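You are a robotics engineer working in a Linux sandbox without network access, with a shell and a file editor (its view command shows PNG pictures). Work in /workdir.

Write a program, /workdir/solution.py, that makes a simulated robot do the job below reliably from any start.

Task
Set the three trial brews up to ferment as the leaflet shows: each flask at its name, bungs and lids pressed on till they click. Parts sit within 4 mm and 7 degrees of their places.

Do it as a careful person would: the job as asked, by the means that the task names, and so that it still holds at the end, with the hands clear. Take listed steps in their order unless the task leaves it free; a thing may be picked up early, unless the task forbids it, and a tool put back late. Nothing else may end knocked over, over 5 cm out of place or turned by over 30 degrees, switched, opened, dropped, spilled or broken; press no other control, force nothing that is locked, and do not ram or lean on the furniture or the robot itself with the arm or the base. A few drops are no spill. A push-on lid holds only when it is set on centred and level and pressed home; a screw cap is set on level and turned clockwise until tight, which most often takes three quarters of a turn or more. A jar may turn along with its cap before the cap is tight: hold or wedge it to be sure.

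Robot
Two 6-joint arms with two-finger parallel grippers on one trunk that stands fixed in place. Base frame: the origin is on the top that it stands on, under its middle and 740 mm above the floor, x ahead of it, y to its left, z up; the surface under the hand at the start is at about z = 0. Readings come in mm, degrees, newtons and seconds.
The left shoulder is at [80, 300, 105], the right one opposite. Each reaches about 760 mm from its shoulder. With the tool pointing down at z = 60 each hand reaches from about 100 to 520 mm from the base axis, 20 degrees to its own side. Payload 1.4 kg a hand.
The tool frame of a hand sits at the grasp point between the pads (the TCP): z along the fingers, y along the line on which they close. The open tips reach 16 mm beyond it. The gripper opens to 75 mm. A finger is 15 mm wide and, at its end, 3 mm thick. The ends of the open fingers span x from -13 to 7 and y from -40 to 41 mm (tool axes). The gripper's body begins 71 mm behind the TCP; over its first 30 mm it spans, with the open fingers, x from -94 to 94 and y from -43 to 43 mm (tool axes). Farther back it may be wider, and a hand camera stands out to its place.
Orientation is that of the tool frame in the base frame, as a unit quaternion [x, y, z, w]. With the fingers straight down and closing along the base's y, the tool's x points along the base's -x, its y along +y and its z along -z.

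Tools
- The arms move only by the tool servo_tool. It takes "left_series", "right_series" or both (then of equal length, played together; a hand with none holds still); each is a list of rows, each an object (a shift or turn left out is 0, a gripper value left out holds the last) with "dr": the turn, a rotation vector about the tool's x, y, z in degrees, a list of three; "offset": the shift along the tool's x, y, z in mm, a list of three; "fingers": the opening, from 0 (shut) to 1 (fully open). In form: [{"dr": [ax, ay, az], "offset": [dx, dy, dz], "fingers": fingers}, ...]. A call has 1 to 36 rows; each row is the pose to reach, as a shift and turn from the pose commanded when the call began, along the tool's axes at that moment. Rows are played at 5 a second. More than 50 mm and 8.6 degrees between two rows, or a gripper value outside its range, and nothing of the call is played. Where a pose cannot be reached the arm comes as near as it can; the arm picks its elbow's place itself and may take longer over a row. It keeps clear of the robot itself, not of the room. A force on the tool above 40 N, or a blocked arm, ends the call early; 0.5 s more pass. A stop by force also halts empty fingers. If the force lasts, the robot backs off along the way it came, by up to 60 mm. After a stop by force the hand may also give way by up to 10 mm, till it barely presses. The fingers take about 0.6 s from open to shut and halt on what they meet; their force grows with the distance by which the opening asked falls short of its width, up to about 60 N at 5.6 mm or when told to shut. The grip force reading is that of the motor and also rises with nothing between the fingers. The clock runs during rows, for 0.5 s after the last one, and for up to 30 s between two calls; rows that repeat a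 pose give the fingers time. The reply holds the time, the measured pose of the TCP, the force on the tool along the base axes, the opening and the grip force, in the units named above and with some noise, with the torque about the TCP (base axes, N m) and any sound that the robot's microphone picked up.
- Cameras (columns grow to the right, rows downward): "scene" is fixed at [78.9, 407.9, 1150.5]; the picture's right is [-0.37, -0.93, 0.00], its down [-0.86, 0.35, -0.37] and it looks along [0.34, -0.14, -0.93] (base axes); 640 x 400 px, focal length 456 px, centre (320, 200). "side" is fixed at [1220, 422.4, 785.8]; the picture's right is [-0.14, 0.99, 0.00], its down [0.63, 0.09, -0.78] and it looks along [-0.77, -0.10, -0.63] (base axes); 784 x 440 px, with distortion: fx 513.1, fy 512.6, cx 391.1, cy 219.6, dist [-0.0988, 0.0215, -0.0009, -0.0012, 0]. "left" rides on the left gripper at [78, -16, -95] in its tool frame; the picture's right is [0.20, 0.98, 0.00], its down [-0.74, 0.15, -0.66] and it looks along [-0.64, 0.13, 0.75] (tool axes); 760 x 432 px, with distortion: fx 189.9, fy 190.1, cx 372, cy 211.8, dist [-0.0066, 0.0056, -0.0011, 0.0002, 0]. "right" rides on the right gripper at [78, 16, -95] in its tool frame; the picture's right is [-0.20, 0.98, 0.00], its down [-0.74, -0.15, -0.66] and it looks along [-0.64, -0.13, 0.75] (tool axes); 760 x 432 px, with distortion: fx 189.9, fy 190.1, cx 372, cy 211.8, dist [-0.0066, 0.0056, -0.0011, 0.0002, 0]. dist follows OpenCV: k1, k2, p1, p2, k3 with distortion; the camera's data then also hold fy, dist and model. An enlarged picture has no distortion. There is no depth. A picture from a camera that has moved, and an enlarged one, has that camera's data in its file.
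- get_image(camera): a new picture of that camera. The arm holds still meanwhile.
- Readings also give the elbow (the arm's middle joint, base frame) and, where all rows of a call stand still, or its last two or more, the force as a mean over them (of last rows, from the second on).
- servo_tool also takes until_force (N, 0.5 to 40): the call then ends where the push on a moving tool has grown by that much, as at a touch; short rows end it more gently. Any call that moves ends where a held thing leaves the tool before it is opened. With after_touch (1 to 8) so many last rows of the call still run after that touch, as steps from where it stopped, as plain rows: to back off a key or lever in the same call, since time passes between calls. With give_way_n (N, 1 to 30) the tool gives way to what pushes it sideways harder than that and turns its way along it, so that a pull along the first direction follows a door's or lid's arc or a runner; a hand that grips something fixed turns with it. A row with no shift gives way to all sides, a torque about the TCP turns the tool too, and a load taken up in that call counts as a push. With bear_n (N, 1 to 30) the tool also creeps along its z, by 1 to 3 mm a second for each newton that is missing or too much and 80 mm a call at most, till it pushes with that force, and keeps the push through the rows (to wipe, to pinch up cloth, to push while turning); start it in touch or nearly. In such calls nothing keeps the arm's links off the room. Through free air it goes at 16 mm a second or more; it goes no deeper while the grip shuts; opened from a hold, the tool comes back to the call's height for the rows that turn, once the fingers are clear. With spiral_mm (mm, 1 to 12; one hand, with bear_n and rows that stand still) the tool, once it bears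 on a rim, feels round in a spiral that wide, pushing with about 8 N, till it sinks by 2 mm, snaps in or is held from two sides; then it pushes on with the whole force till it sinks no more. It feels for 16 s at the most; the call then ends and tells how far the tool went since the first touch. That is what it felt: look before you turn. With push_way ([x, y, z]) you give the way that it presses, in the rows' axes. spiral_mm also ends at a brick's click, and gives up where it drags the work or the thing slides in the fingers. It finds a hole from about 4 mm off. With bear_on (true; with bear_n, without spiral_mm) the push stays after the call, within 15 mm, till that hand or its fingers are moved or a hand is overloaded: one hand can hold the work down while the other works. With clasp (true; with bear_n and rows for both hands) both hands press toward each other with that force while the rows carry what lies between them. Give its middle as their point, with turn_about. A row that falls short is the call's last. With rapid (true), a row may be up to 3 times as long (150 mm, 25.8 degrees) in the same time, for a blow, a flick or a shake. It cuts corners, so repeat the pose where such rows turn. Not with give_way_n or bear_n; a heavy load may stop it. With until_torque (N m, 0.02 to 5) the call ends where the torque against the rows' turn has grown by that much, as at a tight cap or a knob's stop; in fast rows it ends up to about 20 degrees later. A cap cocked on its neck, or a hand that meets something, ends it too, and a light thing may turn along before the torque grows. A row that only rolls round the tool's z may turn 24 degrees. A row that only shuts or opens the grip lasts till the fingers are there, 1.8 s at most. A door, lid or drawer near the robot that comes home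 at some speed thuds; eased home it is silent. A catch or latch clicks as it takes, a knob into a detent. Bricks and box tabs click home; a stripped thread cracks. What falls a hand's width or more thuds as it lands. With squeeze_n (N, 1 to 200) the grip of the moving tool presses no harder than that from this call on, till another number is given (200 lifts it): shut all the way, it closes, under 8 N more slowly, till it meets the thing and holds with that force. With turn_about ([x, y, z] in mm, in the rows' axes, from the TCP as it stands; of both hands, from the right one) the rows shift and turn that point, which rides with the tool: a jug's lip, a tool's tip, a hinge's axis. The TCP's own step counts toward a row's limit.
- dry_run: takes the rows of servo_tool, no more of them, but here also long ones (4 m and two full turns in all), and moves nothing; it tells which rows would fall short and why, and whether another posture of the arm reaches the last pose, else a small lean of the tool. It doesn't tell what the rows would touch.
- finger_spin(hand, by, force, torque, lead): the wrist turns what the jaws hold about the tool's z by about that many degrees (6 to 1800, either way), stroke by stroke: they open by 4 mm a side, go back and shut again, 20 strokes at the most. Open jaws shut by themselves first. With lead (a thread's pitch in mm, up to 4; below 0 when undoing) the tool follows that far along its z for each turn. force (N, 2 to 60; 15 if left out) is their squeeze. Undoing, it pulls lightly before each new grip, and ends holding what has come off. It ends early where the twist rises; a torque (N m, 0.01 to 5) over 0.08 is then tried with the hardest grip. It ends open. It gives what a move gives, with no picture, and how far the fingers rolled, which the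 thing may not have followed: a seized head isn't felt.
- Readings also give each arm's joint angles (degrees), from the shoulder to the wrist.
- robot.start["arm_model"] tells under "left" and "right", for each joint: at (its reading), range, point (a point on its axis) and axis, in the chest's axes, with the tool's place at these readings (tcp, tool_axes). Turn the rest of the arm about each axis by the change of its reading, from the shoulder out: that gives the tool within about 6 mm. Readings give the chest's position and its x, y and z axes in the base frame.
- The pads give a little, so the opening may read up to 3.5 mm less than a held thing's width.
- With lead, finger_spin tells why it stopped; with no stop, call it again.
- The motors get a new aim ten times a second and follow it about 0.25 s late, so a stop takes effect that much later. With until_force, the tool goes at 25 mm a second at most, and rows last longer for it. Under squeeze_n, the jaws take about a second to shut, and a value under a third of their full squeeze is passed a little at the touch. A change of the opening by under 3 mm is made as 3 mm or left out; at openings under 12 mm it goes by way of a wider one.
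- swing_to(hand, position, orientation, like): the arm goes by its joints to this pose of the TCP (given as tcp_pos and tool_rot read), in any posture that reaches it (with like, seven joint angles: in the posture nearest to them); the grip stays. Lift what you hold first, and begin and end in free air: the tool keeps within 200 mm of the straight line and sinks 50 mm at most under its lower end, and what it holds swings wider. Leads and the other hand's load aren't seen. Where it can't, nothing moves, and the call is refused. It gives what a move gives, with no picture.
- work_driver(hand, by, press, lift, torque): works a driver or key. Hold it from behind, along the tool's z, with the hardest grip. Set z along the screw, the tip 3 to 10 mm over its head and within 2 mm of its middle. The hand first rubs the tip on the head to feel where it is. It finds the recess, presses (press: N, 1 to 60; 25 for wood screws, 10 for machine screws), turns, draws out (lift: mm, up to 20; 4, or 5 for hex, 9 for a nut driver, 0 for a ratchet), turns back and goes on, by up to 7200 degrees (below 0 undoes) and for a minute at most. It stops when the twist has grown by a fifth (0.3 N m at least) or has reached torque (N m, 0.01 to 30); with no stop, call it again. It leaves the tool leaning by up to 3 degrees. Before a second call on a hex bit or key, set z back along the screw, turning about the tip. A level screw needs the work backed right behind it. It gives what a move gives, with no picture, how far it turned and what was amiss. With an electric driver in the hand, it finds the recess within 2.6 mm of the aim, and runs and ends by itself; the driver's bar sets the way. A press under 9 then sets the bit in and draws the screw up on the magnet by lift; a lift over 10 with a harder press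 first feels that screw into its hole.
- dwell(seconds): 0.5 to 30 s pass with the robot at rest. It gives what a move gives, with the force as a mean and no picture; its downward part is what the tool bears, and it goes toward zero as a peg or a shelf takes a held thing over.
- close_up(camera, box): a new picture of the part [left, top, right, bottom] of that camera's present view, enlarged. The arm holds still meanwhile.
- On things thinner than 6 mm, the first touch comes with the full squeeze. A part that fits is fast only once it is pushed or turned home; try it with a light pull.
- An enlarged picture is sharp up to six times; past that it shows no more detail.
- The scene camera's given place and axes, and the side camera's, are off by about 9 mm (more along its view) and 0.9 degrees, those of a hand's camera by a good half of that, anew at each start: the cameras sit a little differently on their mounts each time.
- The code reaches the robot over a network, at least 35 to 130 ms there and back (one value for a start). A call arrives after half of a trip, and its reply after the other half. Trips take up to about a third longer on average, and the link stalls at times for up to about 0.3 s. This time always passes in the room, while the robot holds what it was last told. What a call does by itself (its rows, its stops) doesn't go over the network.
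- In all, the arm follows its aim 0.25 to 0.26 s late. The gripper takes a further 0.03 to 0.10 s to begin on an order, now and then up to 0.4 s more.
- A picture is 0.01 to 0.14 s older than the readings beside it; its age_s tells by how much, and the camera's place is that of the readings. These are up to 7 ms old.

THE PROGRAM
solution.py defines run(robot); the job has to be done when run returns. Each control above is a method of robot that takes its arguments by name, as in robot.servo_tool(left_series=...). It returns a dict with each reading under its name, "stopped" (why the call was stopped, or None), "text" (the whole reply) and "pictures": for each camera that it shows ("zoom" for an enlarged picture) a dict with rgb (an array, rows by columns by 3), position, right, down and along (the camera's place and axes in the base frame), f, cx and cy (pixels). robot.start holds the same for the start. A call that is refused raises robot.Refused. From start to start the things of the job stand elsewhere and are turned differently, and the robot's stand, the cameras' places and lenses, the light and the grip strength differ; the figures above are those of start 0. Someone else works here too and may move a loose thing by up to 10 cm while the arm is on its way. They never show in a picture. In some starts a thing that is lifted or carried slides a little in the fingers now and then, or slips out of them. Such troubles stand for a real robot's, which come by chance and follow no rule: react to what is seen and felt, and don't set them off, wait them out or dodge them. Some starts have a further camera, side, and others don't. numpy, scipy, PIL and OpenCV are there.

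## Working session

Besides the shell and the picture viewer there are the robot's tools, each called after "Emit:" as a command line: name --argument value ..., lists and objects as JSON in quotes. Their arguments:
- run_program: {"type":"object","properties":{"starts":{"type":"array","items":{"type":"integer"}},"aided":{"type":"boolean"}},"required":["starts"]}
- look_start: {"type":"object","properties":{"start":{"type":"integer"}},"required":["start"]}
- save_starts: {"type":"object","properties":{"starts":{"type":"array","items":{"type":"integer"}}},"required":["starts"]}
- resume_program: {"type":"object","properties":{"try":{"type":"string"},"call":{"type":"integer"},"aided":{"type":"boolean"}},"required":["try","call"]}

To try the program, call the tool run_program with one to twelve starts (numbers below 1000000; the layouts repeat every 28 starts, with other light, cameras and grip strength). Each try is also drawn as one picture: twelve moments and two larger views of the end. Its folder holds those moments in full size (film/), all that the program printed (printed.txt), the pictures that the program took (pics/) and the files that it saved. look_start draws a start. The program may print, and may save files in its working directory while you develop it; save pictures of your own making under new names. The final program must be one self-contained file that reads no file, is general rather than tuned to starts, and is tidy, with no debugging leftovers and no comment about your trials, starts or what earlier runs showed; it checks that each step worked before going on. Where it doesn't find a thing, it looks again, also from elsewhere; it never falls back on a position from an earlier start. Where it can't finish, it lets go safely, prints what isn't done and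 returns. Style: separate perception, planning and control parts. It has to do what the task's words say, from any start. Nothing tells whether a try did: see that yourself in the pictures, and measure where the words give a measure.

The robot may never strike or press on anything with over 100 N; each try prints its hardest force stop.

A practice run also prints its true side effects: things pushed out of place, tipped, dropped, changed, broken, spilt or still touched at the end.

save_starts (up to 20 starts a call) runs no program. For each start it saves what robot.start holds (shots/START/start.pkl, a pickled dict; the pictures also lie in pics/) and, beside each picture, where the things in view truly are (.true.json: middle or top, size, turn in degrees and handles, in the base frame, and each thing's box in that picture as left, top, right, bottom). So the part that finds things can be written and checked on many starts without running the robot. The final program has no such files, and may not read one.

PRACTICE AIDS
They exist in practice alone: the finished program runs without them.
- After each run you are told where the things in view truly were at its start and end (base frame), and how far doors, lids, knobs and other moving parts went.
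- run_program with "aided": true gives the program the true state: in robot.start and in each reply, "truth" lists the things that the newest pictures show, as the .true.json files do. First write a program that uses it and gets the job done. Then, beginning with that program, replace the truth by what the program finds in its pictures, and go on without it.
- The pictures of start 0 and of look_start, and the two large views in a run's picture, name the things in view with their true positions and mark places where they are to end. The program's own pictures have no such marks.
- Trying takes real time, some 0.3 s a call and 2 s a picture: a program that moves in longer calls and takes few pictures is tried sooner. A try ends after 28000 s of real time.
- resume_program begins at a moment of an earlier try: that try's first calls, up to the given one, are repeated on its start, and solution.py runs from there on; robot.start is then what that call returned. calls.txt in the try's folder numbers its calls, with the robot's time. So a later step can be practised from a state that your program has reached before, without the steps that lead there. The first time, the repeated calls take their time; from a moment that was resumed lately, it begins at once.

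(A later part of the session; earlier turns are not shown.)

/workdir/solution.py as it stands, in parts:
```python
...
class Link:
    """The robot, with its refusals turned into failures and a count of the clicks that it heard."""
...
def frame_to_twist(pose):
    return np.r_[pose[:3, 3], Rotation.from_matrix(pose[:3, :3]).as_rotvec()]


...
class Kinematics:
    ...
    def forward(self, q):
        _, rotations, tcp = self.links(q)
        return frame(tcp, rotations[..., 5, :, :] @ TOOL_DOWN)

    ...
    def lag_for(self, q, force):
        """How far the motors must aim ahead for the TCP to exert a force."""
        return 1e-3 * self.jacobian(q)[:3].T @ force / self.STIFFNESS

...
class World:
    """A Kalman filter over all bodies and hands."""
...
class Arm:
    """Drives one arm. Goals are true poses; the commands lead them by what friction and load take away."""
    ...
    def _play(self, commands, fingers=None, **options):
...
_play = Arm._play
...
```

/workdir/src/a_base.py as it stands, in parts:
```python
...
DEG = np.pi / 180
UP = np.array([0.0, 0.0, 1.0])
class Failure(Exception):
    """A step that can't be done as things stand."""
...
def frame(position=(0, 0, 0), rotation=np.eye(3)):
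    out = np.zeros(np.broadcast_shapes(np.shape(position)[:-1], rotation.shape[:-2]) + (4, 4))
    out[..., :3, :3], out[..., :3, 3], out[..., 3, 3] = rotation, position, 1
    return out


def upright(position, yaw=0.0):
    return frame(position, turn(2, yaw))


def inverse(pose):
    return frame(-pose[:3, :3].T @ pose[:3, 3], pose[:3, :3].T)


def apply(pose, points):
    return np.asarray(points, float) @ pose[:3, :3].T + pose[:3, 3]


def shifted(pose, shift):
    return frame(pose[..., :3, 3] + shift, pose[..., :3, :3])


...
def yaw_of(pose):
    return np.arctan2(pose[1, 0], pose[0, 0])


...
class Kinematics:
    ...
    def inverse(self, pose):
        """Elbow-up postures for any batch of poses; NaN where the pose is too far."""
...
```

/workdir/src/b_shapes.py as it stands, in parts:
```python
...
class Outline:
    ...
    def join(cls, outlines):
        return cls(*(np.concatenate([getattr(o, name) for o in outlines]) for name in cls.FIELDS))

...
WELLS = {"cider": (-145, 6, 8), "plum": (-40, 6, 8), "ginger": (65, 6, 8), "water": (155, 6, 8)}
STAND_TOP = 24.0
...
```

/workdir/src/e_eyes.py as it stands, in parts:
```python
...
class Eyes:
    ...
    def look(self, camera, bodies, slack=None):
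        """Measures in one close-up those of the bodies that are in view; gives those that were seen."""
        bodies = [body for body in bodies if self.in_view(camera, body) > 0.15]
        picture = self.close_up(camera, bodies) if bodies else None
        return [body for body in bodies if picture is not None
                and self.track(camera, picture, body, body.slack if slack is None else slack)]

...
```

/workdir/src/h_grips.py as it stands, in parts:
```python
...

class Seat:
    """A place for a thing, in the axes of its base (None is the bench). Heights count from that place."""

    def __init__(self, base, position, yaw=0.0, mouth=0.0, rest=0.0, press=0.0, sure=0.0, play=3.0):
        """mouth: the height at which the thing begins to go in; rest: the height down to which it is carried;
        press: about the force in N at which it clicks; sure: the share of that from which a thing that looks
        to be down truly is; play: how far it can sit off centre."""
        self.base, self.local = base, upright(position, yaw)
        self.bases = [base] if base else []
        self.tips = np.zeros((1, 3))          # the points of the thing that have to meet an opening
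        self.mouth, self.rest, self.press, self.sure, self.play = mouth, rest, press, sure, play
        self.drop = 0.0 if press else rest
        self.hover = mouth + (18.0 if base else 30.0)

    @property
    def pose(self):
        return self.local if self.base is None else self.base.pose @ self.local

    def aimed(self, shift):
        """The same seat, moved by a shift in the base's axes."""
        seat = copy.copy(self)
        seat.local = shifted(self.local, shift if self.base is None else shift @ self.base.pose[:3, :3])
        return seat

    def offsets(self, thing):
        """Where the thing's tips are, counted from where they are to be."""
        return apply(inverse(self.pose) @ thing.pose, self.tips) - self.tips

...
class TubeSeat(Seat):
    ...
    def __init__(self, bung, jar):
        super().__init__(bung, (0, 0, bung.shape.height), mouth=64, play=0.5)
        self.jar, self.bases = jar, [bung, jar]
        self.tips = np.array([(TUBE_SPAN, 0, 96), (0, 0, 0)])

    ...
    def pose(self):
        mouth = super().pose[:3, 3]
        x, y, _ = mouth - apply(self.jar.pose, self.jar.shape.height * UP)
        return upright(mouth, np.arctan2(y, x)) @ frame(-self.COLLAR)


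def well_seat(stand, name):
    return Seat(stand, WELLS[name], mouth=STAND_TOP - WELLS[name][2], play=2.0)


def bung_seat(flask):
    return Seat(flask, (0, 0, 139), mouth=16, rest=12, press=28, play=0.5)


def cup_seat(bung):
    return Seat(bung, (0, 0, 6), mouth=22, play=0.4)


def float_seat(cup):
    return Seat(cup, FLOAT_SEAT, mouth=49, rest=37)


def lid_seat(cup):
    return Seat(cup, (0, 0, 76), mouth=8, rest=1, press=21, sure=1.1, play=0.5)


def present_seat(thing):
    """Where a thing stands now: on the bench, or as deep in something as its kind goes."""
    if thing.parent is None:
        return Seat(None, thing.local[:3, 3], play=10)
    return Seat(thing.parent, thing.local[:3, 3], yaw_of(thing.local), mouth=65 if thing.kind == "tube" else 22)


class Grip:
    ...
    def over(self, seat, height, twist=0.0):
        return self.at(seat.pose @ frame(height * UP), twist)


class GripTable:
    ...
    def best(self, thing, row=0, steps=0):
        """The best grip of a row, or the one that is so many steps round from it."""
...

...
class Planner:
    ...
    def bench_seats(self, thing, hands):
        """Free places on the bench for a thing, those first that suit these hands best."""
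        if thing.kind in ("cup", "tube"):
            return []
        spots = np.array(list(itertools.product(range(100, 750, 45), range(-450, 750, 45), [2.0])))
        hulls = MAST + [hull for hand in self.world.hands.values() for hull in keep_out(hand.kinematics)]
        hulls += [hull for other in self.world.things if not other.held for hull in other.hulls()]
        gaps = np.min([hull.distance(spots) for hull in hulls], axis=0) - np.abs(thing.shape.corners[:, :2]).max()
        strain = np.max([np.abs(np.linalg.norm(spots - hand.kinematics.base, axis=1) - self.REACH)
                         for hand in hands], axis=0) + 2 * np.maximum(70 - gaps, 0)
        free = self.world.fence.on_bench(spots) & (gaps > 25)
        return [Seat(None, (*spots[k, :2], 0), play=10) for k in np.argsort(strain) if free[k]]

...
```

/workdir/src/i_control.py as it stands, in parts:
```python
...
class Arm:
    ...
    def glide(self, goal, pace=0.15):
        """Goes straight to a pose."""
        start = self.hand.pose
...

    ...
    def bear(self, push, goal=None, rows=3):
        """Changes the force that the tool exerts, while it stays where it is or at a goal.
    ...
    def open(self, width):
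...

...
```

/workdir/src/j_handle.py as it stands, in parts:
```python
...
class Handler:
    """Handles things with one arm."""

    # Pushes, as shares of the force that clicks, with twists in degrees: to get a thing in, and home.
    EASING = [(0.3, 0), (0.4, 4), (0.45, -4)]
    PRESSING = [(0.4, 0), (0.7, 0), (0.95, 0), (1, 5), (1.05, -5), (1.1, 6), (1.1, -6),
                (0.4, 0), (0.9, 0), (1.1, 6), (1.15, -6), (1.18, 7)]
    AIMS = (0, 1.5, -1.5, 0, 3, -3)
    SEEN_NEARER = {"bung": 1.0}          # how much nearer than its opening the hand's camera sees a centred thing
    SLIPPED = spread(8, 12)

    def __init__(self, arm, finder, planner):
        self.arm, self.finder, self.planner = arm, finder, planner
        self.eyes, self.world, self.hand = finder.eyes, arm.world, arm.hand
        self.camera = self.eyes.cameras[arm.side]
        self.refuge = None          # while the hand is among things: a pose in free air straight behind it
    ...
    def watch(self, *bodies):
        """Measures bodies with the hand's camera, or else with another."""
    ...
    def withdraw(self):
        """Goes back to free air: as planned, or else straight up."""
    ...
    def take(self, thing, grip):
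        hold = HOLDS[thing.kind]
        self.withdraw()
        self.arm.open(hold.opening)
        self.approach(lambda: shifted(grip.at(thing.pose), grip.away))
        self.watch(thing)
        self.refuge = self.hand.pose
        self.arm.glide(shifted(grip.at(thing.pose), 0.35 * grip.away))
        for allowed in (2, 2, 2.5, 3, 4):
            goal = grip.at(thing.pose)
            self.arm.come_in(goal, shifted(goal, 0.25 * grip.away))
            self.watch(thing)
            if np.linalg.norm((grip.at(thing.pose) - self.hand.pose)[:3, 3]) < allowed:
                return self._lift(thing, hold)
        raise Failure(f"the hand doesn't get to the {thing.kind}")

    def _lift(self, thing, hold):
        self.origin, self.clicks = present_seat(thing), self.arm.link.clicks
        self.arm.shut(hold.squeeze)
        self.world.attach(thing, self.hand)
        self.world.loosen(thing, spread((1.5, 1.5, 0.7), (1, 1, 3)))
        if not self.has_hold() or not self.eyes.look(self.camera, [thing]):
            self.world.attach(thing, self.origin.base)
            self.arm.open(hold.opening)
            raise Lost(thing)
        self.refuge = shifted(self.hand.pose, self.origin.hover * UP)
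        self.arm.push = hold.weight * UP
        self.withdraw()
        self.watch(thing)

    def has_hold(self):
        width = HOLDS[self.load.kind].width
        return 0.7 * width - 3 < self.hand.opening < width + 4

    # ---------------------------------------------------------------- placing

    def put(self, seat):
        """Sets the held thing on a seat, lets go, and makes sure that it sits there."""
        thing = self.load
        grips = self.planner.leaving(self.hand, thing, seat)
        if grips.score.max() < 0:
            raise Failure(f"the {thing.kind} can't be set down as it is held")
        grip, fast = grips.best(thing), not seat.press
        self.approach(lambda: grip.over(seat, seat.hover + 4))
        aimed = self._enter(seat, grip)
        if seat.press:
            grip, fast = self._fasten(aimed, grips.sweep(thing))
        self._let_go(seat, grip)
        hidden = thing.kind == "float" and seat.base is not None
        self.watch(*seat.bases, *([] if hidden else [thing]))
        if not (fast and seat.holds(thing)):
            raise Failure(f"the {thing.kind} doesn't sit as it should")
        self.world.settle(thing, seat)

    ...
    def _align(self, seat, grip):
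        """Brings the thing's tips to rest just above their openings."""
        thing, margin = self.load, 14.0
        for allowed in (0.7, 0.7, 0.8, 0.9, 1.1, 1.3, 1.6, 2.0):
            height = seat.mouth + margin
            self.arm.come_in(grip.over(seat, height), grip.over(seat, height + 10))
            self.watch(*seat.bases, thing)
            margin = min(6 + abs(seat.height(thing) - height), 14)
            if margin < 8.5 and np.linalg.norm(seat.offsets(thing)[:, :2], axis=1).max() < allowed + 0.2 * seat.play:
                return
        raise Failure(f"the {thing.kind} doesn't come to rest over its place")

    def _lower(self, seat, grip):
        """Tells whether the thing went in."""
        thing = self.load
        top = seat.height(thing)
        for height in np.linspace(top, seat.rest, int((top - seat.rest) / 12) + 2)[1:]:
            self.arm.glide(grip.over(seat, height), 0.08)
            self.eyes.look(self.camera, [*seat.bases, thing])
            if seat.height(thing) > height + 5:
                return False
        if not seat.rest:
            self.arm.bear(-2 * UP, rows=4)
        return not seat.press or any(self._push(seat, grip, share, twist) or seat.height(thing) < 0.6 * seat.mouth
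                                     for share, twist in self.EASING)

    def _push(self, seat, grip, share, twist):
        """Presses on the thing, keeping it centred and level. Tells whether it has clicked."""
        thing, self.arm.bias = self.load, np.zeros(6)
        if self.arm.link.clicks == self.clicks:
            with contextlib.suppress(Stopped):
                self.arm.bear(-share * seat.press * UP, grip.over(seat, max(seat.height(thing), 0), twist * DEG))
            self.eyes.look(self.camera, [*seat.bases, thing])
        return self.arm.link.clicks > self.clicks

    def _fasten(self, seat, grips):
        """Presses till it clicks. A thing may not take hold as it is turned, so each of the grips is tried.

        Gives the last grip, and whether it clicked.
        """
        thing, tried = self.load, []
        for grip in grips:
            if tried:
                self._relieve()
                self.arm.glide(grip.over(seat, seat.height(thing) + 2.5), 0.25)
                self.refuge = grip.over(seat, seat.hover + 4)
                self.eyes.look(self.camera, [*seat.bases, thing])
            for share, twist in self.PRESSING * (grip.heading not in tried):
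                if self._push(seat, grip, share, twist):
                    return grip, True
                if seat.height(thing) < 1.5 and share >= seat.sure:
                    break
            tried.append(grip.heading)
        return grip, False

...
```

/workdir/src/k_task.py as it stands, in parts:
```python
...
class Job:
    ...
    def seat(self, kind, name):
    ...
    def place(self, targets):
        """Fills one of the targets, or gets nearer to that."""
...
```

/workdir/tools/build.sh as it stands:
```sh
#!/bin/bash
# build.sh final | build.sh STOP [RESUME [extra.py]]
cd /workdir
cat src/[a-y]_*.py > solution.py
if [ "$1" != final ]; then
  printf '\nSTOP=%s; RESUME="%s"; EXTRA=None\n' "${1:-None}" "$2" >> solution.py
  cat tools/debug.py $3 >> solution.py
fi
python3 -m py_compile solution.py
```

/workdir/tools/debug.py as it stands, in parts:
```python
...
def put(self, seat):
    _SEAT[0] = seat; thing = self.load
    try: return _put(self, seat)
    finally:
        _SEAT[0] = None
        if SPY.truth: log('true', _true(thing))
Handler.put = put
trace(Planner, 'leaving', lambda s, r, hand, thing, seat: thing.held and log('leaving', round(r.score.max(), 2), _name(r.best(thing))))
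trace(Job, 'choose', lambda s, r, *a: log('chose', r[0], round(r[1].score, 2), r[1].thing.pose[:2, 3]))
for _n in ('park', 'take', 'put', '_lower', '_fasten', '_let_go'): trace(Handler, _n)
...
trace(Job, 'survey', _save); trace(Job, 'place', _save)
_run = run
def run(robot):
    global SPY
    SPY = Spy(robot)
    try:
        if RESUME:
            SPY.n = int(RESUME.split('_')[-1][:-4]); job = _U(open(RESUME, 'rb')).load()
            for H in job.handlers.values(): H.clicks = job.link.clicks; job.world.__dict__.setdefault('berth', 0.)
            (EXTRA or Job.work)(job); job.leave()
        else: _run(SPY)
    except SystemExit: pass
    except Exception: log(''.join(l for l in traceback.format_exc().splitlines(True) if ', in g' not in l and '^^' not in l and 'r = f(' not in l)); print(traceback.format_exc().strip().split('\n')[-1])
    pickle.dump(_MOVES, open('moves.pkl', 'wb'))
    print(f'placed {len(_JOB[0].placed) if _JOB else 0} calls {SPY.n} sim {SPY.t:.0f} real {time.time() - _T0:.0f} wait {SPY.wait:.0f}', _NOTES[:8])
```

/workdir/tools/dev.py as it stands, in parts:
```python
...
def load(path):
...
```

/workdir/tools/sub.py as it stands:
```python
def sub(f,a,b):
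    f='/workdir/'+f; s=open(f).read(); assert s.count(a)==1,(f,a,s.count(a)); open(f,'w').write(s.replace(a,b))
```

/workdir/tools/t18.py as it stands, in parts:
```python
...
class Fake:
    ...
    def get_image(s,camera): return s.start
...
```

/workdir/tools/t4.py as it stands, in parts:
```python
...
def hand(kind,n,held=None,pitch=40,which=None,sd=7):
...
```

View /tmp/m.png

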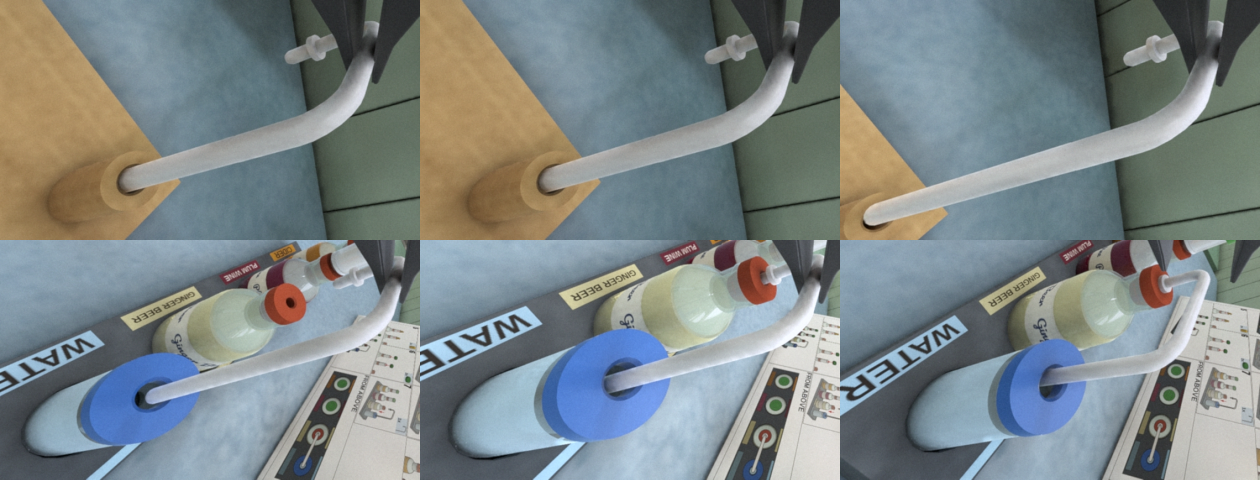

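```bash
cd /workdir; ls runs/044_start0 runs/044_start0/film; cat runs/044_start0/printed.txt | cut -c1-300; ls runs/044_start0/pics | tail -4; du -sh runs; df -h /workdir | tail -1
python3 - <<'E'
exec(open('tools/sub.py').read())
s=open('src/h_grips.py').read()
a=s.index('class Seat:'); b=s.index('    @property\n    def pose(self):\n        return self.local if')
s=s[:a]+'''class Seat:
    """A place for a thing, in the axes of its base (None is the bench). Heights count from that place."""

    def __init__(self, base, position, yaw=0.0, mouth=0.0, rest=0.0, press=0.0, sure=0.0, play=3.0, leeway=0.0, shove=0.0):
        """mouth: the height at which the thing begins to go in; rest: the height down to which it is carried;
        press: about the force in N at which it clicks; sure: the share of that from which a thing that looks
        to be down truly is; play: how far it can sit off centre; leeway: how much worse than well it may be
        aimed; shove: how far along x it is pushed once it is in."""
        self.base, self.local = base, upright(position, yaw)
        self.bases = [base] if base else []
        self.tips = np.zeros((1, 3))          # the points of the thing that have to meet an opening
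        self.mouth, self.rest, self.press, self.sure = mouth, rest, press, sure
        self.play, self.leeway, self.shove = play, leeway, shove
        self.inside = mouth - 3.0
        self.drop = 0.0 if press else rest
        self.hover = mouth + (18.0 if base else 30.0)

'''+s[b:]
open('src/h_grips.py','w').write(s)
f='src/h_grips.py'
sub(f,'''    def offsets(self, thing):
''','''    def course(self, height):
        """Where the thing is carried at a height."""
        return np.array([np.interp(height, (3, 11), (self.shove, 0)), 0, height])

    def offsets(self, thing):
''')
sub(f,'''mouth=64, play=0.5)
        self.jar, self.bases = jar, [bung, jar]
''','''mouth=64, play=0.5, leeway=0.9)
        self.jar, self.bases, self.inside = jar, [bung, jar], 17.0
''')
sub(f,'''        return upright(mouth, np.arctan2(y, x)) @ frame(-self.COLLAR)
''','''        return upright(mouth, np.arctan2(y, x)) @ frame(-self.COLLAR)

    def course(self, height):
        hole = apply(inverse(self.pose) @ self.jar.pose, self.jar.shape.height * UP)
        return np.array([np.interp(height, (28, 50), (0, 0.7 * hole[0])), 0, height])
''')
sub(f,'''    return Seat(stand, WELLS[name], mouth=STAND_TOP - WELLS[name][2], play=2.0)
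''','''    """The tube hangs straightest with its two vessels as far apart as their wells allow."""
    return Seat(stand, WELLS[name], mouth=STAND_TOP - WELLS[name][2], play=2.0, leeway=0.4,
                shove={"water": 3.0, "ginger": -2.0}.get(name, 0))
''')
sub(f,'mouth=16, rest=12, press=28, play=0.5)','mouth=16, rest=12, press=28, play=0.5, leeway=0.1)')
sub(f,'mouth=22, play=0.4)','mouth=22, play=0.4, leeway=0.5)')
sub(f,'mouth=49, rest=37)','mouth=49, rest=37, leeway=0.6)')
sub(f,'sure=1.1, play=0.5)','sure=1.1, play=0.5, leeway=0.2)')
sub(f,'''        return Seat(None, thing.local[:3, 3], play=10)
''','''        return bench_seat(thing.local[:3, 3])
''')
sub(f,'''def present_seat(thing):''','''def bench_seat(position):
    return Seat(None, position, play=10, leeway=3)


def present_seat(thing):''')
sub(f,'yaw_of(thing.local), mouth=65 if thing.kind == "tube" else 22)','yaw_of(thing.local), mouth=65 if thing.kind == "tube" else 22,\n                leeway=0.4)')
sub(f,'[Seat(None, (*spots[k, :2], 0), play=10) for k','[bench_seat((*spots[k, :2], 0)) for k')
sub(f,'seat.pose @ frame(height * UP), twist)','seat.pose @ frame(seat.course(height)), twist)')
f='src/j_handle.py'
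sub(f,'''            if margin < 8.5 and np.linalg.norm(seat.offsets(thing)[:, :2], axis=1).max() < allowed + 0.2 * seat.play:
''','''            misses = (seat.offsets(thing) - seat.course(height))[:, :2]
            if margin < 8.5 and np.linalg.norm(misses, axis=1).max() < allowed + seat.leeway:
''')
sub(f,'''            if seat.height(thing) > height + 5:
                return False
        if not seat.rest:
            self.arm.bear(-2 * UP, rows=4)
        return not seat.press or any(self._push(seat, grip, share, twist) or seat.height(thing) < 0.6 * seat.mouth
                                     for share, twist in self.EASING)

    def _push(self, seat, grip, share, twist):
''','''            if seat.height(thing) > max(height + 5, seat.inside):
                return False
        if seat.press:
            return any(self._push(seat, grip, share * seat.press, twist) or seat.height(thing) < 0.6 * seat.mouth
                       for share, twist in self.EASING)
        for force, twist in self.SETTLING * (not seat.rest):
            self._push(seat, grip, force, twist)
            if seat.height(thing) < (1.5 if seat.base else 4):
                break
        return seat.height(thing) < seat.rest + 5

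    def _push(self, seat, grip, force, twist):
''')
sub(f,'self.arm.bear(-share * seat.press * UP, grip.over','self.arm.bear(-force * UP, grip.over')
sub(f,'if self._push(seat, grip, share, twist):','if self._push(seat, grip, share * seat.press, twist):')
sub(f,'''    AIMS = (''','''    SETTLING = [(2, 0), (5, 2), (8, -2), (11, 0)]          # the same in N, for what only has to slide down
    AIMS = (''')
sub(f,'''                return self._lift(thing, hold)
''','''                self._grasp(thing, hold)
                return self._lift(grip)
''')
sub(f,'def _lift(self, thing, hold):','def _grasp(self, thing, hold):')
sub(f,'''        self.refuge = shifted(self.hand.pose, self.origin.hover * UP)
        self.arm.push = hold.weight * UP
        self.withdraw()
        self.watch(thing)
''','''        self.arm.push = hold.weight * UP

    def _lift(self, grip):
        """Draws the held thing out of its seat in steps, keeping it centred, till it is seen to be clear."""
        thing, seat, self.arm.bias = self.load, self.origin, np.zeros(6)
        self.refuge = shifted(self.hand.pose, (seat.hover + 15) * UP)
        for height in [*np.arange(16, seat.mouth, 16), seat.hover, seat.hover + 10, seat.hover + 25]:
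            self.arm.glide(grip.over(seat, height))
            self.eyes.look(self.camera, seat.bases)
            self.watch(thing)
            if seat.height(thing) > seat.hover - 8:
                self.refuge = None
                return
        raise Failure(f"the {thing.kind} doesn't come out")
''')
sub(f,'''        grip, fast = grips.best(thing), not seat.press
''','''        grip, fast, self.clicks = grips.best(thing), not seat.press, self.clicks if seat.press else self.arm.link.clicks
''') if 0 else None
E
```

```text
runs/044_start0:
calls.txt
ck_687.pkl
ck_734.pkl
ck_852.pkl
film
film.png
log.txt
moves.pkl
pics
printed.txt
solution.py

runs/044_start0/film:
00_797s.png
01_804s.png
02_823s.png
03_823s.png
04_846s.png
05_867s.png
06_904s.png
07_925s.png
08_975s.png
09_975s.png
10_1027s.png
11_1059s.png
placed 14 calls 853 sim 1059 real 332 wait 311 []
909_zoom.json
909_zoom.png
914_zoom.json
914_zoom.png
1.1G	runs
/dev/vda        252G  2.6G   79G   4% /
```

```bash
cd /workdir; python3 - <<'E'
exec(open('tools/sub.py').read())
sub('tools/debug.py','''    pickle.dump(_MOVES''','''    if SPY.truth:
        try: print(_verdict())
        except Exception as e: print('no verdict', repr(e))
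    pickle.dump(_MOVES''')
sub('tools/debug.py','''_run = run
''','''def _verdict():
    T = SPY.get_image(camera='scene')['truth']; of = lambda n: [t for t in T if n in t['name']]
    st = of('stand')[0]; S = inverse(upright((*st['centre'][:2], 0), st['yaw'] * DEG)); out = []
    def rel(t, x, z): return ','.join(f'{v:.0f}' for v in apply(S, t['centre']) - (x, 6, z)).replace('-0', '0') + (f'/t{t["tilt"]}' if t['tilt'] else '')
    for v, n, z in (('cider', 'cider', 85.5), ('plum', 'plum', 85.5), ('ginger', 'ginger', 85.5), ('water', 'jar', 65.5)):
        x = WELLS[v][0]; out.append(v[:2].upper() + ' ' + ' '.join(rel(t, x, z) for t in of(n)))
        for k, z in (('bung', 161), ('cup', 195), ('lid', 235)):
            out += [k[0] + rel(t, x, z) for t in of(k) if np.hypot(*(apply(S, t['centre'])[:2] - (x, 6))) < 20]
    return ' '.join(out) + ' TUBE ' + ' '.join(rel(t, 108.7, 142) for t in of('tube'))
_run = run
''')
E
tools/build.sh None
```

```text
(no output)
```

Emit:
run_program --starts '[1,2,6,8]' --aided true

```text
start 1: the program ran to its end; ended at 54 s after 72 calls; force stops 0; side effects: none; picture: runs/045_start1/film.png
truly, at the start (base frame, mm): flask stand middle [235.0, 326.0, 12.0], turned -88.0 degrees; cider flask middle [120.0, 626.0, 78.0], turned -104.0 degrees; plum wine flask middle [316.0, 729.0, 78.0], turned -102.0 degrees; ginger beer flask middle [162.0, 760.0, 78.0], turned -121.0 degrees; catch jar middle [264.0, 616.0, 58.0], turned -59.0 degrees; airlock cup middle [451.0, 165.0, 52.0], turned -95.0 degrees; airlock float middle [83.0, 119.0, 15.0], turned -122.0 degrees; airlock cup middle [444.0, 95.0, 52.0], turned -95.0 degrees; airlock float middle [193.0, 58.0, 15.0], turned -62.0 degrees; blow-off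 tube middle [484.0, 16.0, 88.0], turned 175.0 degrees; bored bung middle [338.0, 67.0, 14.0], turned -100.0 degrees; bored bung middle [259.0, 32.0, 14.0], turned -93.0 degrees; bored bung middle [131.0, 48.0, 14.0], turned -55.0 degrees; airlock lid middle [117.0, -46.0, 6.0], turned -103.0 degrees; airlock lid middle [127.0, -108.0, 6.0], turned -90.0 degrees; leaflet middle [573.0, 441.0, 133.0], turned -102.0 degrees
truly, at the end (base frame, mm): flask stand middle [235.0, 326.0, 12.0], turned -88.0 degrees; cider flask middle [120.0, 626.0, 78.0], turned -104.0 degrees; plum wine flask middle [316.0, 729.0, 78.0], turned -102.0 degrees; ginger beer flask middle [162.0, 760.0, 78.0], turned -121.0 degrees; catch jar middle [264.0, 616.0, 58.0], turned -59.0 degrees; airlock cup middle [451.0, 165.0, 52.0], turned -95.0 degrees; airlock float middle [83.0, 119.0, 15.0], turned -122.0 degrees; airlock cup middle [444.0, 95.0, 52.0], turned -95.0 degrees; airlock float middle [193.0, 58.0, 15.0], turned -62.0 degrees; blow-off tube middle [484.0, 16.0, 88.0], turned 175.0 degrees; bored bung middle [338.0, 67.0, 14.0], turned -100.0 degrees; bored bung middle [259.0, 32.0, 14.0], turned -93.0 degrees; bored bung middle [131.0, 48.0, 14.0], turned -55.0 degrees; airlock lid middle [117.0, -46.0, 6.0], turned -103.0 degrees; airlock lid middle [127.0, -108.0, 6.0], turned -90.0 degrees; airlock holder middle [444.0, 90.0, 35.0], turned -95.0 degrees
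Stopped, because there is no free way for the arm. Not in place: water (water), ginger (ginger), plum (plum), cider (cider), bung (ginger), bung (plum), bung (cider), cup (plum), cup (cider), float (plum), float (cider), lid (plum), lid (cider), tube (ginger).
CI -159,-110,-8 PL -360,89,-8 GI -501,-64,-8 WA -444,33,-8 TUBE 210,232,-54/t1
placed 0 calls 72 sim 53 real 87 wait 75 ['70 park: there is no free way for the arm', '71 park: there is no free way for the arm']

start 2: the program ran to its end; ended at 190 s after 161 calls; force stops 0; side effects: tb flask is still touched; picture: runs/045_start2/film.png
truly, at the start (base frame, mm): flask stand middle [392.0, 202.0, 12.0], turned -135.0 degrees; cider flask middle [569.0, 505.0, 78.0], turned -140.0 degrees; plum wine flask middle [618.0, 350.0, 78.0], turned -146.0 degrees; ginger beer flask middle [792.0, 460.0, 78.0], turned -136.0 degrees; catch jar middle [689.0, 287.0, 58.0], turned -168.0 degrees; airlock cup middle [447.0, 1.0, 52.0], turned -137.0 degrees; airlock float middle [146.0, 145.0, 15.0], turned -132.0 degrees; airlock cup middle [396.0, -47.0, 52.0], turned -137.0 degrees; airlock float middle [228.0, 41.0, 15.0], turned -167.0 degrees; blow-off tube middle [373.0, -132.0, 88.0], turned 133.0 degrees; bored bung middle [324.0, -2.0, 14.0], turned -121.0 degrees; bored bung middle [261.0, -31.0, 14.0], turned -108.0 degrees; bored bung middle [251.0, -125.0, 14.0], turned -136.0 degrees; airlock lid middle [134.0, -84.0, 6.0], turned -131.0 degrees; airlock lid middle [73.0, -142.0, 6.0], turned -157.0 degrees; airlock holder middle [392.0, -50.0, 35.0], turned -137.0 degrees
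truly, at the end (base frame, mm): flask stand middle [392.0, 202.0, 12.0], turned -135.0 degrees; cider flask middle [569.0, 505.0, 78.0], turned -140.0 degrees; plum wine flask middle [618.0, 350.0, 78.0], turned -146.0 degrees; ginger beer flask middle [169.0, 593.0, 267.0], turned -74.0 degrees; catch jar middle [283.0, 89.0, 66.0], turned 90.0 degrees; airlock cup middle [447.0, 1.0, 52.0], turned -137.0 degrees; airlock float middle [146.0, 145.0, 15.0], turned -132.0 degrees; airlock cup middle [396.0, -47.0, 52.0], turned -137.0 degrees; airlock float middle [228.0, 41.0, 15.0], turned -167.0 degrees; blow-off tube middle [373.0, -132.0, 88.0], turned 133.0 degrees; bored bung middle [324.0, -2.0, 14.0], turned -121.0 degrees; bored bung middle [261.0, -31.0, 14.0], turned -108.0 degrees; bored bung middle [251.0, -125.0, 14.0], turned -136.0 degrees; airlock lid middle [134.0, -84.0, 6.0], turned -131.0 degrees; airlock lid middle [73.0, -142.0, 6.0], turned -157.0 degrees
Stopped, because stopped in row 6 (left hand): the arm was blocked; the commanded pose is now the measured one. Not in place: ginger (ginger), plum (plum), cider (cider), bung (ginger), bung (plum), bung (cider), cup (plum), cup (cider), float (plum), float (cider), lid (plum), lid (cider), tube (ginger).
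CI -194,-95,-8 PL -224,49,-8 GI -184,-440,182/t7 WA 2,-3,0 TUBE 141,217,-54/t1
placed 1 calls 161 sim 190 real 233 wait 211 ['115 glide: stopped in row 7 (left hand): the arm was blocked; the commanded pose ', '116 glide: stopped in row 12 (left hand): the arm was blocked; the commanded pose', '117 glide: stopped in row 11 (left hand): the arm was blocked; the commanded pose', '121 put: stopped in row 6 (left hand): the arm was blocked; the commanded pose ', '125 put: stopped in row 6 (left hand): the arm was blocked; the commanded pose ', '129 put: stopped in row 6 (left hand): the arm was blocked; the commanded pose ', '133 put: stopped in row 6 (left hand): the arm was blocked; the commanded pose ', '137 put: stopped in row 6 (left hand): the arm was blocked; the commanded pose ']

start 6: the program ran to its end; ended at 788 s after 659 calls; force stops 0; side effects: none; picture: runs/045_start6/film.png
truly, at the start (base frame, mm): flask stand middle [388.0, 223.0, 12.0], turned -129.0 degrees; cider flask middle [570.0, 479.0, 78.0], turned -140.0 degrees; plum wine flask middle [762.0, 350.0, 78.0], turned -162.0 degrees; ginger beer flask middle [743.0, 484.0, 78.0], turned -124.0 degrees; catch jar middle [633.0, 215.0, 58.0], turned -102.0 degrees; airlock cup middle [435.0, -10.0, 52.0], turned -135.0 degrees; airlock float middle [200.0, 205.0, 15.0], turned -121.0 degrees; airlock cup middle [386.0, -60.0, 52.0], turned -135.0 degrees; airlock float middle [214.0, 30.0, 15.0], turned -165.0 degrees; blow-off tube middle [367.0, -146.0, 88.0], turned 135.0 degrees; bored bung middle [261.0, -20.0, 14.0], turned -150.0 degrees; bored bung middle [230.0, -111.0, 14.0], turned -141.0 degrees; bored bung middle [145.0, -88.0, 14.0], turned -107.0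 degrees; airlock lid middle [130.0, 35.0, 6.0], turned -153.0 degrees; airlock lid middle [56.0, 124.0, 6.0], turned -113.0 degrees; airlock holder middle [382.0, -63.0, 35.0], turned -135.0 degrees
truly, at the end (base frame, mm): flask stand middle [388.0, 223.0, 12.0], turned -129.0 degrees; cider flask middle [485.0, 329.0, 86.0], turned -172.0 degrees; plum wine flask middle [416.0, 250.0, 86.0], turned 180.0 degrees; ginger beer flask middle [350.0, 169.0, 86.0], turned 159.0 degrees; catch jar middle [292.0, 99.0, 66.0], turned -135.0 degrees; airlock cup middle [416.0, 250.0, 195.0], turned -59.0 degrees; airlock float middle [418.0, 248.0, 233.0], turned -36.0 degrees; airlock cup middle [485.0, 330.0, 195.0], turned -38.0 degrees; airlock float middle [419.0, 250.0, 203.0], turned -109.0 degrees; blow-off tube middle [365.0, -145.0, 88.0], turned 136.0 degrees; bored bung middle [485.0, 330.0, 161.0], turned -82.0 degrees; bored bung middle [416.0, 250.0, 161.0], turned -90.0 degrees; bored bung middle [349.0, 171.0, 162.0], turned -95.0 degrees; airlock lid middle [130.0, 35.0, 6.0], turned -153.0 degrees; airlock lid middle [56.0, 124.0, 6.0], turned -113.0 degrees; airlock holder middle [380.0, -61.0, 35.0], turned -133.0 degrees
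Stopped, because the float isn't where it was. Not in place: float (cider), lid (plum), lid (cider), tube (ginger).
CI 2,3,0 b1,2,0 c1,2,0 PL 1,-1,0 b1,-1,0 c1,-1,0 GI 1,-2,0 b0,-4,1/t4 WA 2,-3,0 TUBE 192,208,-54/t1
placed 10 calls 659 sim 788 real 962 wait 884 ['106 glide: stopped in row 11 (left hand): the arm was blocked; the commanded pose', '107 glide: stopped in row 12 (left hand): the arm was blocked; the commanded pose', '108 glide: stopped in row 11 (left hand): the arm was blocked; the commanded pose', '143 glide: stopped in row 11 (left hand): the arm was blocked; the commanded pose', '144 glide: stopped in row 12 (left hand): the arm was blocked; the commanded pose', '194 glide: stopped in row 10 (left hand): the arm was blocked; the commanded pose', '195 glide: stopped in row 12 (left hand): the arm was blocked; the commanded pose', '196 glide: stopped in row 11 (left hand): the arm was blocked; the commanded pose']

start 8: the program ran to its end; ended at 839 s after 800 calls; force stops 0; side effects: tb lid is still touched; picture: runs/045_start8/film.png
truly, at the start (base frame, mm): flask stand middle [424.0, 247.0, 12.0], turned -144.0 degrees; cider flask middle [610.0, 432.0, 78.0], turned -139.0 degrees; plum wine flask middle [736.0, 349.0, 78.0], turned -131.0 degrees; ginger beer flask middle [717.0, 500.0, 78.0], turned -138.0 degrees; catch jar middle [615.0, 239.0, 58.0], turned -108.0 degrees; airlock cup middle [424.0, -19.0, 52.0], turned -142.0 degrees; airlock float middle [291.0, 34.0, 15.0], turned -166.0 degrees; airlock cup middle [369.0, -63.0, 52.0], turned -142.0 degrees; airlock float middle [254.0, 67.0, 15.0], turned -126.0 degrees; blow-off tube middle [340.0, -147.0, 88.0], turned 129.0 degrees; bored bung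 middle [235.0, 10.0, 14.0], turned -148.0 degrees; bored bung middle [206.0, -117.0, 14.0], turned -153.0 degrees; bored bung middle [131.0, -87.0, 14.0], turned -140.0 degrees; airlock lid middle [61.0, 79.0, 6.0], turned -167.0 degrees; airlock lid middle [140.0, 24.0, 6.0], turned -168.0 degrees; airlock holder middle [365.0, -66.0, 35.0], turned -142.0 degrees
truly, at the end (base frame, mm): flask stand middle [424.0, 247.0, 12.0], turned -144.0 degrees; cider flask middle [544.0, 328.0, 86.0], turned -159.0 degrees; plum wine flask middle [458.0, 266.0, 86.0], turned -164.0 degrees; ginger beer flask middle [373.0, 204.0, 86.0], turned -149.0 degrees; catch jar middle [299.0, 153.0, 66.0], turned -133.0 degrees; airlock cup middle [324.0, 593.0, 204.0], turned 23.0 degrees; airlock float middle [324.0, 593.0, 212.0], turned -92.0 degrees; airlock cup middle [544.0, 329.0, 195.0], turned -89.0 degrees; airlock float middle [542.0, 329.0, 203.0], turned -121.0 degrees; blow-off tube middle [339.0, -146.0, 88.0], turned 129.0 degrees; bored bung middle [544.0, 328.0, 161.0], turned -69.0 degrees; bored bung middle [458.0, 266.0, 161.0], turned -74.0 degrees; bored bung middle [373.0, 204.0, 161.0], turned -59.0 degrees; airlock lid middle [61.0, 79.0, 6.0], turned -167.0 degrees; airlock lid middle [325.0, 595.0, 244.0], turned -35.0 degrees; airlock holder middle [364.0, -65.0, 35.0], turned -141.0 degrees
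Stopped, because the cup isn't where it was. Not in place: lid (plum), lid (cider), tube (ginger).
CI 0,-1,0 b0,-1,0 c0,-2,0 PL 1,-1,0 b1,-1,0 GI 2,-1,0 b2,-1,0 WA 1,-3,0 TUBE 191,262,-54/t1
placed 11 calls 800 sim 839 real 1175 wait 1076 ['107 glide: stopped in row 9 (left hand): the arm was blocked; the commanded pose ', '108 glide: stopped in row 11 (left hand): the arm was blocked; the commanded pose', '109 glide: stopped in row 9 (left hand): the arm was blocked; the commanded pose ', '146 glide: stopped in row 10 (left hand): the arm was blocked; the commanded pose', "675 glide: the arm can't reach there", "675 glide: the arm can't reach there", "698 put: the cup isn't where it was", "707 put: the cup isn't where it was"]
```

```bash
cd /workdir; cut -c1-150 runs/045_start1/log.txt | grep -v "fit " | head -30; echo; cut -c1-150 runs/045_start2/log.txt | grep -v round | sed -n '/take L water/,+62p'
```

```text
fingers left True
fingers right True
[16 t13] survey
 missing ['cider', 'cup', 'tube']
 [38 t13] park L 1.22
 [39 t24] park R -0.52
 missing ['cider', 'cup', 'tube']
 [48] round left pl gi wa 
 [49] round right st pl wa 
 [49 t27] park L -0.52
 [50 t36] park R 0.52
 missing ['cider', 'cup', 'tube']
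 [58] round left cu 
 [59] round right st pl wa 
 [59 t36] park L 0.44
 [60 t42] park R 0.00
 missing ['cider', 'cup', 'tube']
 [68] round left pl wa 
 [69] round right st pl wa 
 [69 t42] park L 1.92
 [70 t50] park R 1.22
  FAIL park there is no free way for the arm
[70 t50] park L 1.22
[71 t53] park R 1.22
 FAIL park there is no free way for the arm

 [47 t45] take L water h49/p75
  [53] left water 75/76 at [688.3 291.7  -0.3] tilt 0.1
  [54] glide miss [-0.7 -0.6 -2.6] z 109.3
  [55] come_in miss [-1.  -0.1 -2.9] z 104.8
  [56] left water 70/72 at [688.1 291.8  -0.3] tilt 0.1
  [57] come_in miss [-0.1 -0.1 -0.2] z 107.6
  [58] left water 72/73 at [688.1 292.4  -0.3] tilt 0.1
  [59] shut 49.4 34.0
  [60] left water 78/81 at [104.1   1.4  27.5] tilt 0.9 w 49.4
  [61] glide miss [-1.  -1.8 -7.8] z 129.6
  [62] left water 79/79 at [104.1   1.4  27.5] tilt 1.0 w 49.4
 [62 t64] put L on stand
  leaving 0.73 h-54/p74
  [68] scene stand 72/72, water 84/85 off [-5.5 -2.6 32.6] tilt [1.4 0.7] w 49.4
  [69] side stand 82/83, water 78/38 off [-6.  -2.4 32.4] tilt [1.6 0.7] w 49.4
  [70] left water 74/74 off [-6.1 -2.3 32.2] tilt [1.7 0.6] w 49.4
  [71] scene stand 71/71 at [387.8 204.    0.1] tilt 0.0
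  [72] come_in miss [ 1.4  3.4 -4.1] z 141.9
  [73] left stand 78/79, water 76/76 off [-5.   1.5 25.4] tilt [1.  0.2] w 49.4
  [74] come_in miss [-2.1 -1.2 -1. ] z 141.6
  [75] left water 74/74 off [-2.2 -3.9 25. ] tilt [0.4 0.3] w 49.4
  [76] scene stand 71/71 at [387.7 204.    0.2] tilt 0.0
  [77] come_in miss [ 1.7  1.5 -1. ] z 138.7
  [78] left stand 75/77, water 76/76 off [-2.3  1.5 22.4] tilt [ 0.4 -0. ] w 49.4
  [79] come_in miss [-2.5 -1.8  0. ] z 139.3
  [80] left stand 77/80, water 76/76 off [-1.4 -4.  22.8] tilt [-0.   0.3] w 49.4
  [81] come_in miss [ 0.4  0.6 -0.3] z 138.2
  [82] left stand 75/76, water 74/74 off [-1.9  0.5 21.7] tilt [ 0.2 -0.3] w 49.4
  [83] come_in miss [0.2 0.3 0.5] z 139.4
  [84] left stand 76/77, water 74/74 off [-1.6  0.2 22.7] tilt [0.1 0.1] w 49.4
  [84 t88] _lower L on stand h-54/p74
   [85] glide miss [-0.8 -1.   0.4] z 127.9
   [86] left stand 72/74, water 74/74 off [-0.5 -1.6 11.4] tilt [-0.3 -0.2] w 49.4
   [87] glide miss [1.1 0.1 1.5] z 117.7
   [88] left stand 65/66, water 71/71 off [-0.3 -2.   1.1] tilt [-0.  -0.3] w 49.4
   [89] bear -2.0 [280.7  86.4 116.2] F [1.5, -1.8, 1.7]
   [90] left stand 64/68, water 74/73 off [-1.6 -2.3 -0.8] tilt [ 0.2 -0.4] w 49.4
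  [90 t94] _let_go L on stand h-54/p74
   [91] bear 0.0 [281.1  87.4 115. ] F [1.9, -0.2, -1.5]
   [93] glide miss [0.7 0.2 0.3] z 127.7
  [94] left stand 67/68, water 71/71 off [-0.6 -1.8 -0.1] tilt [-0.7  0.2]
  true [('h jar', [283, 89, 66], 90)]
== checkpoint 94 placed 1 real 135 wait 124
[94 t100] place ginger:gi plum:pl cider:ci
 chose ('ginger', 'ginger') 0.46 [790.5 460. ]
 [94 t100] park R 1.22
 [94 t100] take L ginger h10/p90
  [101] left ginger 43/44 at [789.6 459.8  -0.2] tilt 0.1
  [102] glide miss [-0.8  1.  -2.5] z 140.3
  [103] come_in miss [ 0.   0.1 -4.1] z 138.8
  [104] left ginger 46/44 at [789.3 459.5  -0.1] tilt 0.0
  [105] come_in miss [-0.6 -0.2 -2.4] z 140.5
  [106] left ginger 44/45 at [787.9 458.3  -0.1] tilt 0.0
  [107] come_in miss [-1.2  1.7 -1.2] z 141.7
  [108] left ginger 51/52 at [787.  458.3  -0.1] tilt 0.0
  [109] come_in miss [-0.  -0.2 -0.8] z 142.1
  [110] left ginger 49/48 at [786.9 458.8  -0.1] tilt 0.0
  [111] shut 36.5 45.2
  [112] left ginger 50/51 at [143.2   0.8  -0.2] tilt 0.3 w 36.5
  [113] glide miss [-0.4  0.  -9. ] z 164.1
  [114] left ginger 51/50 at [143.1   1.1   0.2] tilt 1.2 w 36.5
  !! 115 ['stopped in row 7 (left hand): the arm was blocked; the commanded pose is now the measured one']
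  FAIL glide stopped in row 7 (left hand): the arm was blocked; the commanded pose is now the measured one
```

```bash
cd /workdir; cut -c1-170 runs/045_start2/log.txt | grep -v round | sed -n '/!! 115/,+22p' | cut -c1-110; cat > /tmp/a.py <<'E'
exec(open('tools/dev.py').read())
np.set_printoptions(precision=1)
for run,lo,hi in (('045_start2',110,122),('045_start6',100,110),('045_start8',102,110)):
  M=pickle.load(open(f'runs/{run}/moves.pkl','rb'))
  for m in M:
    if lo<=m['n']<=hi: print(m['n'],m['by'][:8],len(m['cmds']),'q',np.degrees(m['read']),'lead',np.degrees(m['cmds'][-1]-m['read']),'jump',np.degrees(m['cmds'][1]-m['cmds'][0]))
E
python3 /tmp/a.py; sed -n '113,118p' runs/045_start2/calls.txt | cut -c1-200
```

```text
  !! 115 ['stopped in row 7 (left hand): the arm was blocked; the commanded pose is now the measured one']
  FAIL glide stopped in row 7 (left hand): the arm was blocked; the commanded pose is now the measured one
 [115 t137] recover stopped in row 7 (left hand): the arm was blocked; the commanded pose is now the measured 
  !! 116 ['stopped in row 12 (left hand): the arm was blocked; the commanded pose is now the measured one']
  FAIL glide stopped in row 12 (left hand): the arm was blocked; the commanded pose is now the measured one
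  !! 117 ['stopped in row 11 (left hand): the arm was blocked; the commanded pose is now the measured one']
  FAIL glide stopped in row 11 (left hand): the arm was blocked; the commanded pose is now the measured one
[117 t144] recover stopped in row 11 (left hand): the arm was blocked; the commanded pose is now the measured 
leaving 0.32 h5/p90
[118 t145] put L on bench
 leaving 0.32 h5/p90
 !! 121 ['stopped in row 6 (left hand): the arm was blocked; the commanded pose is now the measured one']
 true [('flask', [780, 459, 81], -140)]
 FAIL put stopped in row 6 (left hand): the arm was blocked; the commanded pose is now the measured one
[121 t148] recover stopped in row 6 (left hand): the arm was blocked; the commanded pose is now the measured o
leaving 0.32 h5/p90
[122 t148] put L on bench
 leaving 0.32 h5/p90
 !! 125 ['stopped in row 6 (left hand): the arm was blocked; the commanded pose is now the measured one']
 true [('flask', [781, 459, 80], -140)]
 FAIL put stopped in row 6 (left hand): the arm was blocked; the commanded pose is now the measured one
[125 t151] recover stopped in row 6 (left hand): the arm was blocked; the commanded pose is now the measured o
leaving 0.32 h5/p90
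111 shut 11 q [  13.5   65.   -44.5 -111.    -4.5   -0.3] lead [ 0.   0.  -0.   0.   0.1 -0. ] jump [-0.3 -1.1  1.2 -0.6 -0.5 -0.6]
113 follow_p 10 q [  13.3   64.9  -51.1 -103.4   -3.9   -0.3] lead [-0.  -2.6 -2.9 -7.4  0.2 -0.1] jump [-0.1 -3.6 -2.9 -6.9 -0.1  0.1]
100 come_in 9 q [  10.2   60.3  -39.4 -103.    24.7    2.7] lead [ 0.2  0.6 -0.2  0.2 -0.4  0.5] jump [-0.8  1.2 -2.3  1.   0.8 -0.9]
102 come_in 9 q [  10.1   59.7  -38.6 -103.6   24.4    2.8] lead [ 0.2  0.9 -0.9  0.7 -0.2  0.4] jump [-1.5 -5.9  7.5 -4.   1.5 -1.6]
104 shut 11 q [  10.1   59.7  -38.7 -103.5   24.4    2.8] lead [-0.   0.3 -0.3  0.1  0.1 -0.1] jump [-0.3 -0.7  0.5 -0.5  0.3 -0.5]
103 come_in 9 q [  27.7   53.5  -28.3 -111.8  -47.5   -6. ] lead [-0.3  1.1 -1.4  0.8  0.3  0.6] jump [ 1.5 -4.4  4.8 -2.4 -1.7 -1.6]
105 shut 11 q [  27.8   53.6  -28.9 -111.3  -47.8   -6. ] lead [ 0.1  0.   0.4 -0.6 -0.1 -0. ] jump [ 0.5 -1.   1.2 -0.9 -0.7 -0.6]
113 134.4 s servo_tool
114 134.5 s close_up
115 137.1 s servo_tool
116 140.5 s servo_tool
117 143.8 s servo_tool
118 144.6 s swing_to
```

```bash
cd /workdir; cat > tools/x20.py <<'E'
def run(robot):
    np.set_printoptions(precision=1, suppress=True, linewidth=200)
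    link=Link(robot); W=World(); A=Arm(link,W,'left'); K=A.kinematics; h=A.hand; h.errors[:]=0
    def show(tag):
        print(tag,'z',K.forward(h.read)[2,3].round(1),'lead',np.degrees(h.command-h.read),frame_to_twist(inverse(K.forward(h.read))@K.forward(h.command))[:3])
    q0=h.read.copy(); P=K.forward(q0)
    def go(tag,dz,force,rows):
        q=K.inverse(shifted(P,dz*UP)); c=q+K.lag_for(q,force*UP); before=h.command.copy()
        try: A._play(np.linspace(h.command,c,rows+1)[1:]); show(tag)
        except Stopped as e: print(tag,str(e)[:22],'wanted lead',np.degrees(c-h.read)); show('   ')
    go('a',0,3,3); go('b',0,5.6,3); go('c',30,5.6,6); go('hold',30,5.6,14); go('slow',45,5.6,14); go('more',45,7,14); go('fast',90,7,4); go('down',45,5.6,14); go('down',0,5.6,14)
E
cat src/[a-y]_*.py tools/x20.py > solution.py
```

```text
(no output)
```

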